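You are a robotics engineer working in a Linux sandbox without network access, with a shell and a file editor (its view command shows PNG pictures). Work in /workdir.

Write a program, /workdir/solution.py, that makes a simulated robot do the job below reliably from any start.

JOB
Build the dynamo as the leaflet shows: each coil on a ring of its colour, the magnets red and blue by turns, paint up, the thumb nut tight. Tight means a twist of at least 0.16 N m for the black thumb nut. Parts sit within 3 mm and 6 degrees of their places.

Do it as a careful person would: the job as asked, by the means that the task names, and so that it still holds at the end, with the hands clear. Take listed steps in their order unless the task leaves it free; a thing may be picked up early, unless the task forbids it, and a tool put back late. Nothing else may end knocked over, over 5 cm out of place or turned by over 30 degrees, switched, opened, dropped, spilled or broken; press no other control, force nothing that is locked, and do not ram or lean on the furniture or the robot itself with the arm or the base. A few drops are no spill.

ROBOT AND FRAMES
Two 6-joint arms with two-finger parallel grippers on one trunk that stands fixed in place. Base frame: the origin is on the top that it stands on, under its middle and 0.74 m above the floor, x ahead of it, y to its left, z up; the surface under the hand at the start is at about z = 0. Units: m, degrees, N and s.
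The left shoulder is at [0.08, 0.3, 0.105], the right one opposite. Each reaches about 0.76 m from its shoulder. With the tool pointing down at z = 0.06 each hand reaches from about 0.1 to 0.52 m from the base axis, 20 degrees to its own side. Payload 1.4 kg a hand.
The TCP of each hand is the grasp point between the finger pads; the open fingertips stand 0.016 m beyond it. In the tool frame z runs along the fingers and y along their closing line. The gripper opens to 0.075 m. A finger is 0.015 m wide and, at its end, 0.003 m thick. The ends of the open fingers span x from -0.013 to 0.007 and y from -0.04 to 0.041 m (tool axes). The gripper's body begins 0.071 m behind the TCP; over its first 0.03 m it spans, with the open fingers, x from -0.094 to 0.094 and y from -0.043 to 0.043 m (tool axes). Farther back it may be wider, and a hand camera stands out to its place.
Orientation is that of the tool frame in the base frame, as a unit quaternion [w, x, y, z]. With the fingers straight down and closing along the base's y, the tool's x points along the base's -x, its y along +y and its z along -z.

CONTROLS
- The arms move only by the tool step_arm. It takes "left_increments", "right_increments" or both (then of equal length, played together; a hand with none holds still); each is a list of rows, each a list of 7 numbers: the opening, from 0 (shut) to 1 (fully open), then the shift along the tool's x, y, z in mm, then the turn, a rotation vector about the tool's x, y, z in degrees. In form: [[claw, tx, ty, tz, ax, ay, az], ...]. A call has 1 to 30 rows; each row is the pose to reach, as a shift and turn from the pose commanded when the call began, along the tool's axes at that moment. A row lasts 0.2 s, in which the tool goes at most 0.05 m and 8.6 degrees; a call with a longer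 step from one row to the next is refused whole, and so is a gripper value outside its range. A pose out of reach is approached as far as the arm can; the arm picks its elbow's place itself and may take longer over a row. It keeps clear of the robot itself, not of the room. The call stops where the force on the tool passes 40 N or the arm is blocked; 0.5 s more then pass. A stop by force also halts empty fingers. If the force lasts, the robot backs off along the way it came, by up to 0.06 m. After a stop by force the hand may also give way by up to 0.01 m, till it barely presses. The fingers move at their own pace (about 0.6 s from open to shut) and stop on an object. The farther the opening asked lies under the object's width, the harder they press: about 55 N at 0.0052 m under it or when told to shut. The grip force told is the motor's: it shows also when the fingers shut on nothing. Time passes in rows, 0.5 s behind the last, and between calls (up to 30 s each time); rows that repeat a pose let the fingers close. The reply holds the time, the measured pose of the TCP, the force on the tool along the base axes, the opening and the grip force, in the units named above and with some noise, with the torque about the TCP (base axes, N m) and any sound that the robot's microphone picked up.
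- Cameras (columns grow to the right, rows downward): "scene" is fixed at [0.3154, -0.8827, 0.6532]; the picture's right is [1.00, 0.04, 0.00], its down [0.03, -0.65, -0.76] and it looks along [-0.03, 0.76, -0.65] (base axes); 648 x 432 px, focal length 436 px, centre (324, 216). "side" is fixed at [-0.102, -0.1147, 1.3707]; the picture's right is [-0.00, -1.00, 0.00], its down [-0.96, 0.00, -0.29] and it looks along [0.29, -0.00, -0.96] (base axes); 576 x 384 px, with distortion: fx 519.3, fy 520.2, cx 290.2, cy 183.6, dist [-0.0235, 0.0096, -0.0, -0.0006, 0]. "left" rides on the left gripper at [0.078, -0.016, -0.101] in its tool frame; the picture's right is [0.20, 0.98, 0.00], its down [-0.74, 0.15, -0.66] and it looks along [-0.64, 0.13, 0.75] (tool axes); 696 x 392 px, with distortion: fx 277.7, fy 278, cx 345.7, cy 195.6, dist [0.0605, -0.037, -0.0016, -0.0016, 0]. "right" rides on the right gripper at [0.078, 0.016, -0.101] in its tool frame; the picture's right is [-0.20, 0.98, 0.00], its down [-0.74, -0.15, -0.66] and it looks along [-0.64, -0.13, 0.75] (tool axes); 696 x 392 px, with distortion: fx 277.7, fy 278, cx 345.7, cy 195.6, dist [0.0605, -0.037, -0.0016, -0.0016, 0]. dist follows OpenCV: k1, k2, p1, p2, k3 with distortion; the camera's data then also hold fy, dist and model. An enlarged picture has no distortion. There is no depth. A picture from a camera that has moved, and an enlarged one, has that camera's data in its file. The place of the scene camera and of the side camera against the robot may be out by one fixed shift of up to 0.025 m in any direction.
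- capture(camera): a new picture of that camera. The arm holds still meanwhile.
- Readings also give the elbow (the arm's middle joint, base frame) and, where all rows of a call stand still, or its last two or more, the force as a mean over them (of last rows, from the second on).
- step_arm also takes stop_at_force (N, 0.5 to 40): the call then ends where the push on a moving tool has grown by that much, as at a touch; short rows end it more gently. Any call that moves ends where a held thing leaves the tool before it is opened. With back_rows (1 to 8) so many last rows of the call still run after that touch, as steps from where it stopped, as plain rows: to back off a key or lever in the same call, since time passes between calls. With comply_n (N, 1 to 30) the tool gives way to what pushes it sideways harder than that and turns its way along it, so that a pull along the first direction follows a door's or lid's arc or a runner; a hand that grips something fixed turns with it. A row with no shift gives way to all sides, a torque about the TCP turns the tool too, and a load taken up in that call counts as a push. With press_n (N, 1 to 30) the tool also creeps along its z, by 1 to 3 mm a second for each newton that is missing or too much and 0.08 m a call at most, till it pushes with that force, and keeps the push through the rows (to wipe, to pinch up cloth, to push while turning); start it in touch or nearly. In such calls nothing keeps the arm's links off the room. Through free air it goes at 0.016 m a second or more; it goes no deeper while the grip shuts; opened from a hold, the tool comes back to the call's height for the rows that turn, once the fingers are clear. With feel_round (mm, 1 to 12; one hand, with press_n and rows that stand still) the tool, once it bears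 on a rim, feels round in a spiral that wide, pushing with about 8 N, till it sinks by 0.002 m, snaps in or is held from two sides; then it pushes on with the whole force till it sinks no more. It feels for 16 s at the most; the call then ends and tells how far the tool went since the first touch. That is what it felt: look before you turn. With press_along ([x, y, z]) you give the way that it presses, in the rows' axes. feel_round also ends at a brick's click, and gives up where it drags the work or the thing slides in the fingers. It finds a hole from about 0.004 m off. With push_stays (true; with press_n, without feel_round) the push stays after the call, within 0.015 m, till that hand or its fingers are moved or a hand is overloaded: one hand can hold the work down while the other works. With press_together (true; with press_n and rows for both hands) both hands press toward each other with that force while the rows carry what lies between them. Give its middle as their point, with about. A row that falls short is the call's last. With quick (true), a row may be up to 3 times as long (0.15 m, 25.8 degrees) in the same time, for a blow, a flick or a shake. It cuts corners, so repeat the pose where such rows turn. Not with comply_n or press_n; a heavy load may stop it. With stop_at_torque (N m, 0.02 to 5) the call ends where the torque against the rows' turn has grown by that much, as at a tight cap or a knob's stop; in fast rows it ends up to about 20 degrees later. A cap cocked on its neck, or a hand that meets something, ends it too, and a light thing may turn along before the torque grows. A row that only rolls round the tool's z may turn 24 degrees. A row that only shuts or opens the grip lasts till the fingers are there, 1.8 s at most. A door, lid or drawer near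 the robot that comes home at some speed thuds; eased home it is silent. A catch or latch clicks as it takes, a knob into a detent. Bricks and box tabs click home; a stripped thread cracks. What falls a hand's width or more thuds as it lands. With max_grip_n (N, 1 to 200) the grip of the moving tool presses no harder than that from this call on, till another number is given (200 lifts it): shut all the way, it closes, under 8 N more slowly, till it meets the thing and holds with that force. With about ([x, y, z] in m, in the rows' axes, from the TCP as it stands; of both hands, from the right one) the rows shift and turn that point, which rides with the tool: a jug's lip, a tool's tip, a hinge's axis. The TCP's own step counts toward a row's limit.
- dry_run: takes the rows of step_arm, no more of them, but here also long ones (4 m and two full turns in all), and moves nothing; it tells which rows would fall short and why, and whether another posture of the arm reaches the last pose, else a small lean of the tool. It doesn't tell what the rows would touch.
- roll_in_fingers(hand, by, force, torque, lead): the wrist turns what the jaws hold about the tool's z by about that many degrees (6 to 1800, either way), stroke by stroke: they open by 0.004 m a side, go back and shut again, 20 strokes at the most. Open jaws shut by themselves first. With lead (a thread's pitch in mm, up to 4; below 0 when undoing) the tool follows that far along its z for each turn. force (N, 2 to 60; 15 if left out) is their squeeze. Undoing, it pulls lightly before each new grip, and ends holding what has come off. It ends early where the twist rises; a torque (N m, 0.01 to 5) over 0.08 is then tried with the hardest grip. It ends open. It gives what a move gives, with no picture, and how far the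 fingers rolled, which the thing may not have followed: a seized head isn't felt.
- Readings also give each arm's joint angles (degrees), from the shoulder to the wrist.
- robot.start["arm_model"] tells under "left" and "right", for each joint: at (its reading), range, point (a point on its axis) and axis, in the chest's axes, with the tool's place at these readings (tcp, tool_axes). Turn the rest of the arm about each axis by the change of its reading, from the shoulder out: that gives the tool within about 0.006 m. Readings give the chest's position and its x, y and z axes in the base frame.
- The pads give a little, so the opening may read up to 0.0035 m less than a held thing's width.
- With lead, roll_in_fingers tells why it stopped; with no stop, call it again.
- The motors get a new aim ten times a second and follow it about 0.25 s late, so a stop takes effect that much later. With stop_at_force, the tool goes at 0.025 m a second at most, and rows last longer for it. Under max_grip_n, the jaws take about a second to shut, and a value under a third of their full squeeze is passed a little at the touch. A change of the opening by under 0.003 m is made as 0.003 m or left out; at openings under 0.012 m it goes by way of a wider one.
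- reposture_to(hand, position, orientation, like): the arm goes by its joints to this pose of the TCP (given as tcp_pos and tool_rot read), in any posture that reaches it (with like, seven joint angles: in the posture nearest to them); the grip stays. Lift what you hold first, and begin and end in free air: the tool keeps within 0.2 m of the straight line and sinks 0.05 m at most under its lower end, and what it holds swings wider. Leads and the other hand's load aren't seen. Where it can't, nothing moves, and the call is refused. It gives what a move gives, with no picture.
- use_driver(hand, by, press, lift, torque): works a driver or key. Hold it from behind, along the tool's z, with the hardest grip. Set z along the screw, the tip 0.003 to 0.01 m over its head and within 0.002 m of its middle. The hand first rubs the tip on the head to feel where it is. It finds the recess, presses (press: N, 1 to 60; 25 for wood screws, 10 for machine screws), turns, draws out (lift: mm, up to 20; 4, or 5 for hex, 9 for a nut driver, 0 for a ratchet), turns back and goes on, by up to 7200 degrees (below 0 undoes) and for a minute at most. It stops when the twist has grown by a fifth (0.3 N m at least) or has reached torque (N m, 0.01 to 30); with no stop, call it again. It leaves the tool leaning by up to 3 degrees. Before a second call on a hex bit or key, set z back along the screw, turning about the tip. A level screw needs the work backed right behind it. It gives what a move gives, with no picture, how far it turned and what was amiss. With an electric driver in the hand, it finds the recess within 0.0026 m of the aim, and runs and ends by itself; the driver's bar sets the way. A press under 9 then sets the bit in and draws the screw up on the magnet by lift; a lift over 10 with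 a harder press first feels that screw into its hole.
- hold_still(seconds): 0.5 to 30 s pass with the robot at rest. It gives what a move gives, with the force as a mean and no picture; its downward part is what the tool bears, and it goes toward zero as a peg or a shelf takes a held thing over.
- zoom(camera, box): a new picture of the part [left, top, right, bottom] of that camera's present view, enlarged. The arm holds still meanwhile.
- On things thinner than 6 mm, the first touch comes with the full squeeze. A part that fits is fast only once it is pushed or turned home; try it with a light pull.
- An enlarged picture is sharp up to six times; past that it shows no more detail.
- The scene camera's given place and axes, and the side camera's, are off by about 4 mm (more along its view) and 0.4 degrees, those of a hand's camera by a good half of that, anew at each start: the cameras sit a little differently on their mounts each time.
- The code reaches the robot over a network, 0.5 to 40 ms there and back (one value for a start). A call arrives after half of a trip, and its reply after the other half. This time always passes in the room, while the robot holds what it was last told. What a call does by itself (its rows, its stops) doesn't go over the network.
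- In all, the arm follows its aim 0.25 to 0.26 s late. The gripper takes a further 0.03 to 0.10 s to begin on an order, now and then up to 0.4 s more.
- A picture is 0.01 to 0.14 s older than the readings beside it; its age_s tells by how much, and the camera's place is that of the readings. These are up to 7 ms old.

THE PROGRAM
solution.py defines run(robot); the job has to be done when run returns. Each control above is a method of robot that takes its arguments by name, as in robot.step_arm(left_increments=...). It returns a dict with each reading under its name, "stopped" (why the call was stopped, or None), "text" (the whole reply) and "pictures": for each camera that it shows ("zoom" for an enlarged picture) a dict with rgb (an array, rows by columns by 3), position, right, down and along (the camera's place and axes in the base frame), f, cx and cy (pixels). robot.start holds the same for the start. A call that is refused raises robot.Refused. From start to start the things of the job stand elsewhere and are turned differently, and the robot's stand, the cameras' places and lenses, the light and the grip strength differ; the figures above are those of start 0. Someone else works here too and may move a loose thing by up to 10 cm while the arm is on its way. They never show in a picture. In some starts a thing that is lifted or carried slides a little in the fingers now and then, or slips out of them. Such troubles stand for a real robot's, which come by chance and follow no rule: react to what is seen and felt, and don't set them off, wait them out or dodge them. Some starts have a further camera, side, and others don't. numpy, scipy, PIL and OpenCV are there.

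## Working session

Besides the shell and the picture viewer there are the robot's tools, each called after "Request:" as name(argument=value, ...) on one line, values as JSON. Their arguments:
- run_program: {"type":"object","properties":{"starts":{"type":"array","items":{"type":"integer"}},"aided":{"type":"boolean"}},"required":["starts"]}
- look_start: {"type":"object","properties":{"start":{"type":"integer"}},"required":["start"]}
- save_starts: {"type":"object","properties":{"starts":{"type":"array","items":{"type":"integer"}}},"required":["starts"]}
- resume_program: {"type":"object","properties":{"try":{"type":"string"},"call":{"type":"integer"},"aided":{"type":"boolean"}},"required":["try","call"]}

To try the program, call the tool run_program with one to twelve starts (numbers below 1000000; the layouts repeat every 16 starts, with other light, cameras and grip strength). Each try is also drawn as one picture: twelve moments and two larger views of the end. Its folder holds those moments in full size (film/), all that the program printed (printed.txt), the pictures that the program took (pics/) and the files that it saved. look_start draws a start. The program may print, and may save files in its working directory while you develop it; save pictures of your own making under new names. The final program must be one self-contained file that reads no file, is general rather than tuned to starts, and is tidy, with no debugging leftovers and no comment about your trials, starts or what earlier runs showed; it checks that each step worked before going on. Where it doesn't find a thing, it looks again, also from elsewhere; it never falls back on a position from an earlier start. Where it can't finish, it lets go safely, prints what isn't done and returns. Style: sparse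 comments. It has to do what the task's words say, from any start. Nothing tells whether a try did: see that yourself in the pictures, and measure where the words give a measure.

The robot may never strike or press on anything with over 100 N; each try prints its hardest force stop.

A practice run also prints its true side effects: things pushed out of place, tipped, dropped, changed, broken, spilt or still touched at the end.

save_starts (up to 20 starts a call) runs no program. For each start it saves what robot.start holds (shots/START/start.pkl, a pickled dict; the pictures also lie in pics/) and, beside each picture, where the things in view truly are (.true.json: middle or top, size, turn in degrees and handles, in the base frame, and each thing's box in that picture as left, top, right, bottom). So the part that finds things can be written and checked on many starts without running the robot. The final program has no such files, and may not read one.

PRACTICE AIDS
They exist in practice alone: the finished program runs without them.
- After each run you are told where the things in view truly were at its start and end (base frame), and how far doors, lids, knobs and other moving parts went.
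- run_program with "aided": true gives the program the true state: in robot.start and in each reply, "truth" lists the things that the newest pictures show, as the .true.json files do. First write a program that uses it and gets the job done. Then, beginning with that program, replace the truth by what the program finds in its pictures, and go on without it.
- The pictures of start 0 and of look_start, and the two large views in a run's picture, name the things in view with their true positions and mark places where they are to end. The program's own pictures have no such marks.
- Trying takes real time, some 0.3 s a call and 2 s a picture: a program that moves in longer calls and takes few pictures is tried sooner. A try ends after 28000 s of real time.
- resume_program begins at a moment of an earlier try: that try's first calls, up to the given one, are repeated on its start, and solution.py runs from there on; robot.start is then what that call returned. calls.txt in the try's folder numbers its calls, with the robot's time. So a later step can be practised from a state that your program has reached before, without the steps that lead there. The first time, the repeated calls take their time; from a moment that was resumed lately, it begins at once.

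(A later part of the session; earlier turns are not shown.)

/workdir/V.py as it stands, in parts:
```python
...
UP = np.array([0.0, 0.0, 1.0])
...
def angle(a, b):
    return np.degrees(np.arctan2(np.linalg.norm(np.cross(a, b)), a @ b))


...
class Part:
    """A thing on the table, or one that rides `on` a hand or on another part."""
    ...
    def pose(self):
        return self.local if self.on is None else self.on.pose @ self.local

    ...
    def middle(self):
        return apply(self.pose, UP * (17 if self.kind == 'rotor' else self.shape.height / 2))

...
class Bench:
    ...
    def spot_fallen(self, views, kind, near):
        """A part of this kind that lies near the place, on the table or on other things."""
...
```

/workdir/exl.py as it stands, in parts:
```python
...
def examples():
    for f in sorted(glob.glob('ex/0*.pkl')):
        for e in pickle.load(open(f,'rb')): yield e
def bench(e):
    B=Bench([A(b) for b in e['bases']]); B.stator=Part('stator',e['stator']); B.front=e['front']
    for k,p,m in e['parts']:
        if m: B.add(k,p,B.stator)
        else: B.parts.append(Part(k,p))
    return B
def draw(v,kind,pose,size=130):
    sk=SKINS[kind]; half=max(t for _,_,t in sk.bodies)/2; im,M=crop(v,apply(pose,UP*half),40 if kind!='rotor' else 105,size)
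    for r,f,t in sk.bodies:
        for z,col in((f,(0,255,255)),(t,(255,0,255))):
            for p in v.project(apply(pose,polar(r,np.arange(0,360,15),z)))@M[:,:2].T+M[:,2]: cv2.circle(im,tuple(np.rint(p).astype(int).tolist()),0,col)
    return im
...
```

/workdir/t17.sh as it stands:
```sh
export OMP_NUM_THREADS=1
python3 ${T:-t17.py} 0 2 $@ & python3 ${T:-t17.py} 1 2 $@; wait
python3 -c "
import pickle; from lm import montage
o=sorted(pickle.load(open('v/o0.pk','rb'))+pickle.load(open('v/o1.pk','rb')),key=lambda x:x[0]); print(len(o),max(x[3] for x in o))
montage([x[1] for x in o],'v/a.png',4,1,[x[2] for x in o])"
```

View /workdir/v/a.png

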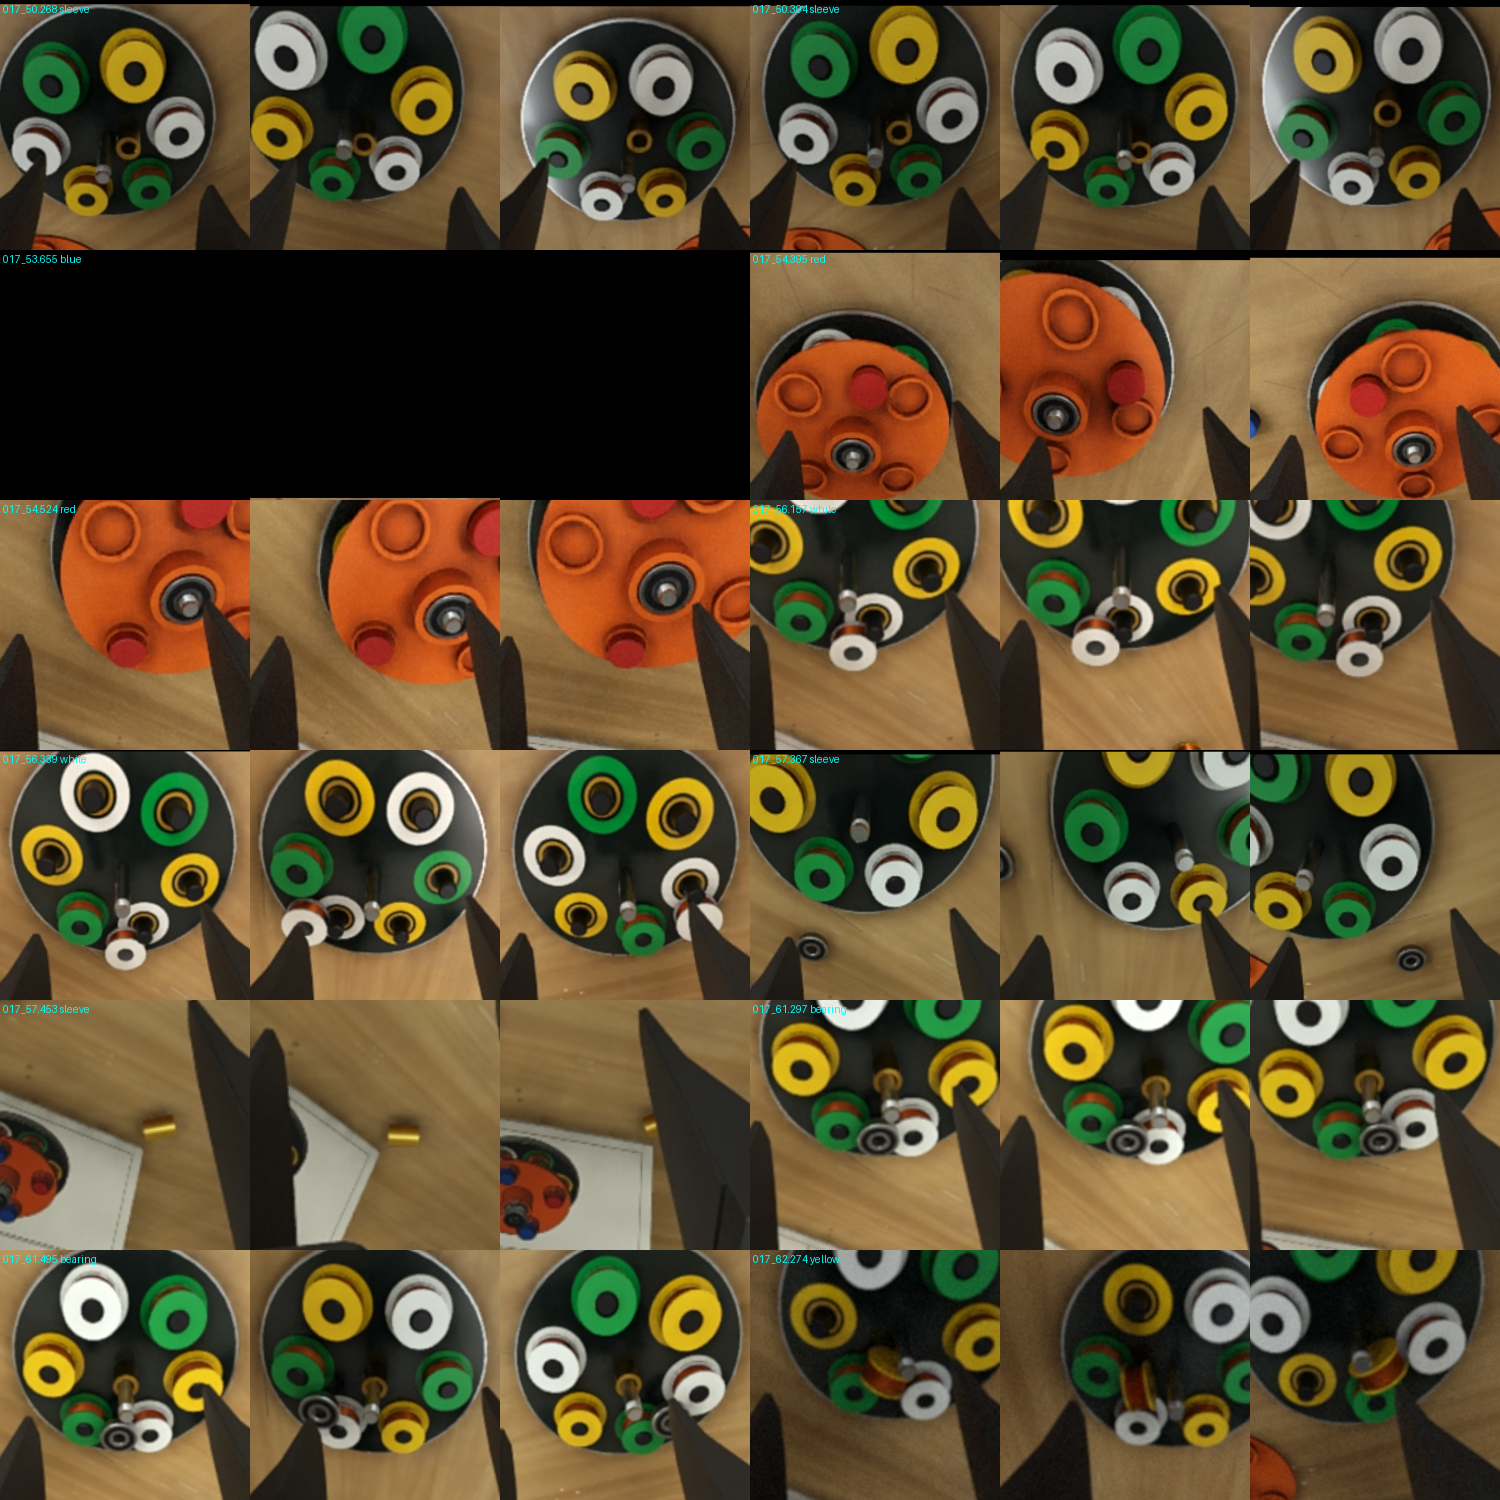

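```bash
cd /workdir && ls -la runs/014*/rec.pkl; cat > t22.py <<'E'
# run spot_fallen (current V.py) over the examples; positives are listed with a rough true middle
import sys,time; from exl import *
POS={'49.226':(324,-86,8),'49.235':(323,-87,8),'49.332':(389,-317,33),'49.409':(315,-119,12),'50.117':(261,138,14),'50.168':(206,77,29),'50.268':0,'50.394':0,'51.202':(392,68,6),'52.262':(401,42,10),'52.321':(348,-31,37),
'53.162':(249,171,15),'54.214':(436,27,7),'54.223':(433,26,9),'54.247':(180,76,7),'54.395':0,'54.497':0,'54.524':0,'54.627':0,'56.73':(388,9,19),'56.106':(388,9,19),'56.157':(351,32,22),'56.339':(351,32,22),'56.409':(351,32,22),'56.574':(351,32,22),
'56.769':(220,44,10),'56.779':(220,44,10),'56.841':(338,-100,40),'57.186':(235,-138,29),'57.453':0,'59.260':(493,109,8),'59.269':(493,109,8),'60.50':(305,-61,22),'60.56':(305,-61,22),'60.82':(270,28,9),'60.333':(290,-100,21),'60.474':(290,-100,21),
'61.225':(261,116,8),'61.234':(261,116,8),'61.297':0,'61.495':0,'62.154':(308,67,29),'62.274':0,'62.360':0}
part,n=int(sys.argv[1]),int(sys.argv[2]); sel=sys.argv[3:]; out=[]
lf=V.locate_fallen; last=[None]
def hook(*a): last[0]=lf(*a); return last[0]
V.locate_fallen=hook
E=[e for e in examples() if not sel or e['tag'][4:] in sel or e['kind'] in sel or ('pos' in sel and e['tag'][4:] in POS) or ('neg' in sel and e['tag'][4:] not in POS and e['old'] is None)]
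for i,e in enumerate(E):
    if i%n!=part: continue
    views=[mk(c) for c in e['views']]; t0=time.time(); B=bench(e); r=B.spot_fallen(views,e['kind'],e['near']); pose,score=last[0]; q=Part(e['kind'],pose); t=e['tag'][4:]
    err=f' e{np.linalg.norm(q.middle-POS[t]):.0f}' if POS.get(t) else ''
    tag=f"{t} {e['kind']} {'+' if t in POS else '-'} s{score:.2f} {'ACC' if r else 'rej'} t{angle(pose[:3,2],UP):.0f} {q.middle.round().astype(int).tolist()}{err}"
    out.append((i,np.hstack([draw(v,e['kind'],pose,125) for v in views]),tag,time.time()-t0))
pickle.dump(out,open(f'v/o{part}.pk','wb'))
E
time T=t22.py bash t17.sh pos
```

```text
-rw-r--r-- 1 agent agent 33840008 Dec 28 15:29 runs/014_start0/rec.pkl
-rw-r--r-- 1 agent agent 38934963 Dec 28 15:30 runs/014_start10/rec.pkl
-rw-r--r-- 1 agent agent 13455212 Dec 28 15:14 runs/014_start11/rec.pkl
-rw-r--r-- 1 agent agent 30687047 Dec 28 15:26 runs/014_start13/rec.pkl
-rw-r--r-- 1 agent agent 12435833 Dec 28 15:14 runs/014_start15/rec.pkl
-rw-r--r-- 1 agent agent 24085759 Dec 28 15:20 runs/014_start4/rec.pkl
-rw-r--r-- 1 agent agent 32826539 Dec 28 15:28 runs/014_start6/rec.pkl
-rw-r--r-- 1 agent agent 33187330 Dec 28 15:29 runs/014_start7/rec.pkl
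44 2.7119126319885254
real	0m47.912s
user	1m25.685s
sys	0m1.740s
```

View /workdir/v/a.png

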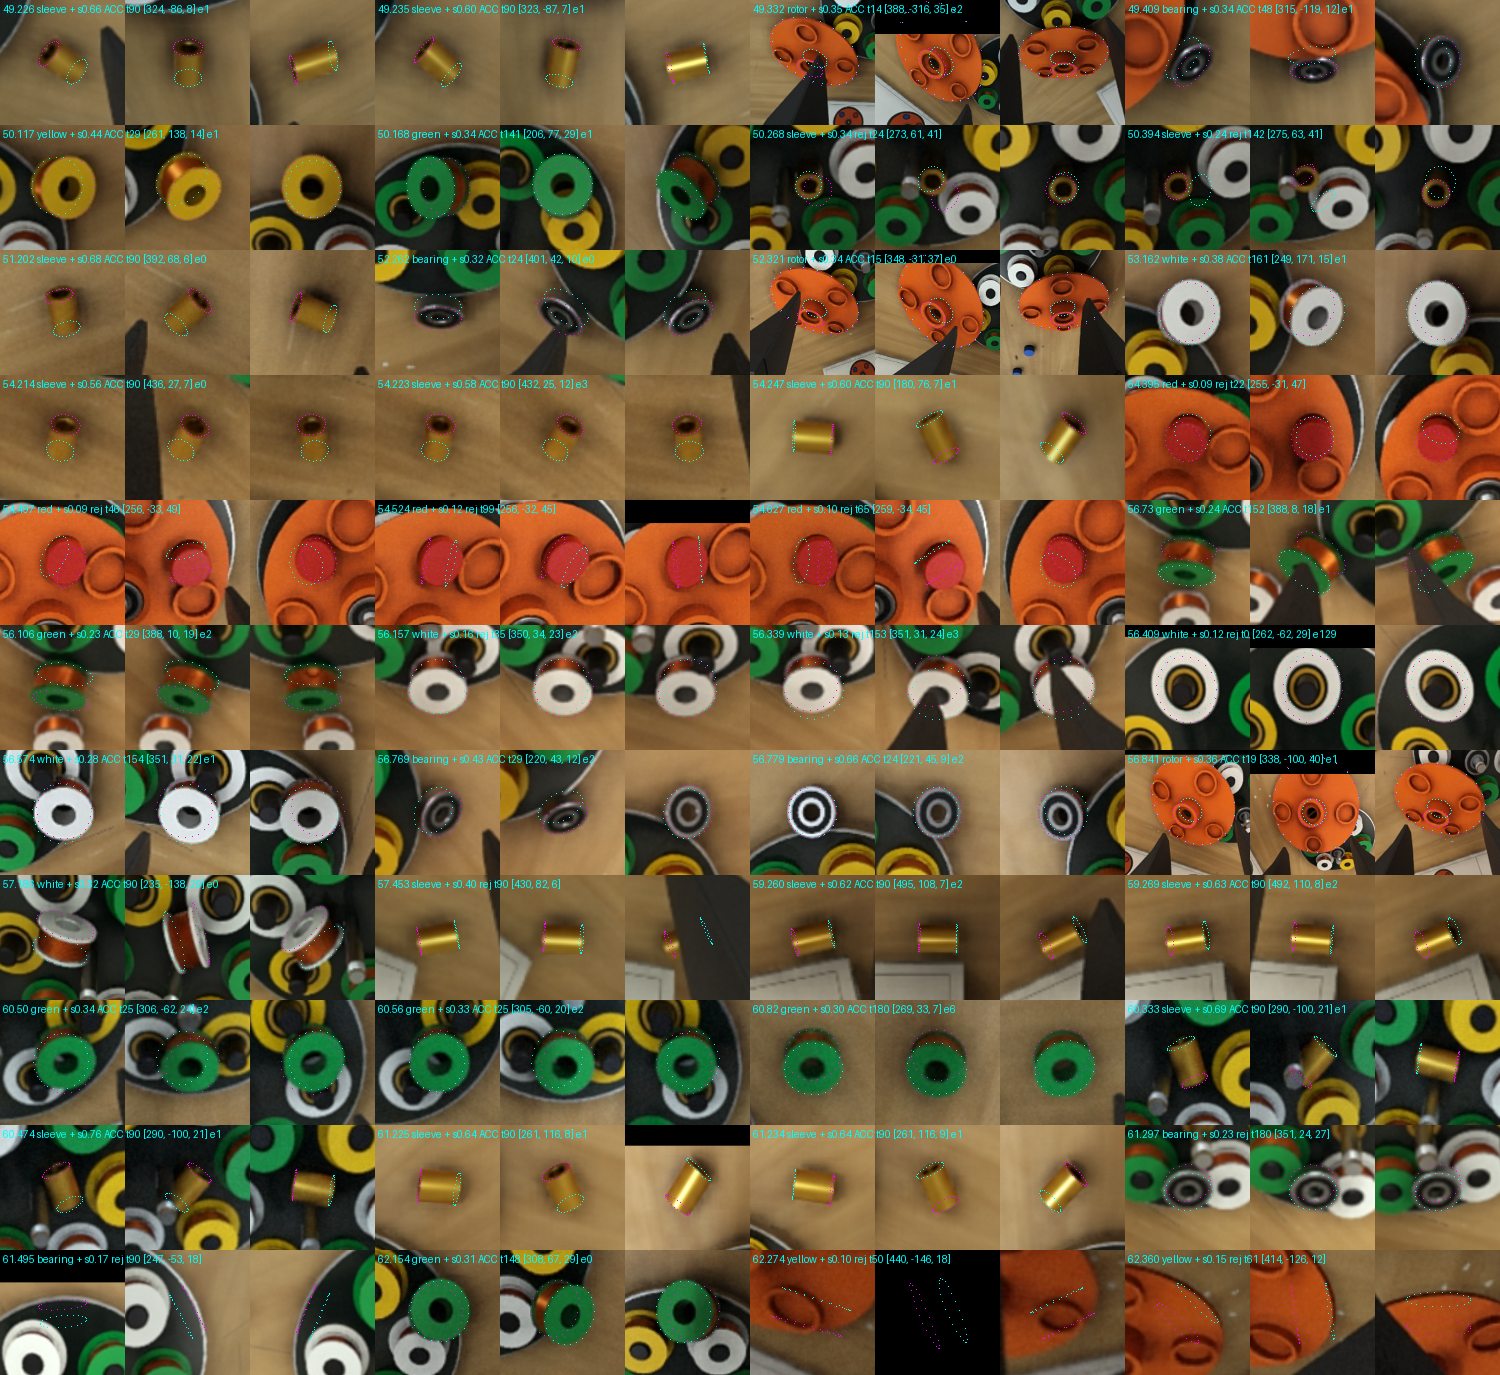

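```bash
cd /workdir && ls && wc -l p*.py
```

```text
V.py
V0.py
bak
build.py
cal1.py
cal10.pkl
cal14.pkl
cal2.py
cal3.py
cal4.py
cal5.py
cal6.pkl
caps.py
col.py
col2.py
dbg.py
dev.py
dr.py
events.py
ex
exl.py
exp_head.py
fake.py
fing.py
fits.py
ins.py
lay.py
lg.sh
lm.py
m1.pkl
m1.py
m2.py
m3.py
m4.py
m5.py
m6.py
meas0.py
mkex.py
mkset.py
mont.py
p1_geo.py
p2_vis.py
p3_arm.py
p4_bench.py
p5_move.py
p6_look.py
p7_job.py
pics
rec.py
replay.py
runs
sets
sets.py
shots
solution.py
start0
t1.py
t10.py
t11.py
t12.py
t13.py
t14.py
t15.py
t16.py
t17.py
t17.sh
t18.py
t19.py
t2.py
t20.py
t21.py
t22.py
t3.py
t4.py
t5.py
t6.py
t7.py
t8.py
t9.py
t_survey.py
t_tip.py
tr.py
truth.py
v
vz.py
x_drop.py
x_dry.py
x_fine.py
x_late.py
x_near.py
x_nut.py
x_short.py
x_slip.py
x_survey.py
x_torque.py
   83 p1_geo.py
  483 p2_vis.py
  284 p3_arm.py
  332 p4_bench.py
  167 p5_move.py
  222 p6_look.py
  392 p7_job.py
 1963 total
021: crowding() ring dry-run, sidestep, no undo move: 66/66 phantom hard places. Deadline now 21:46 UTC
```

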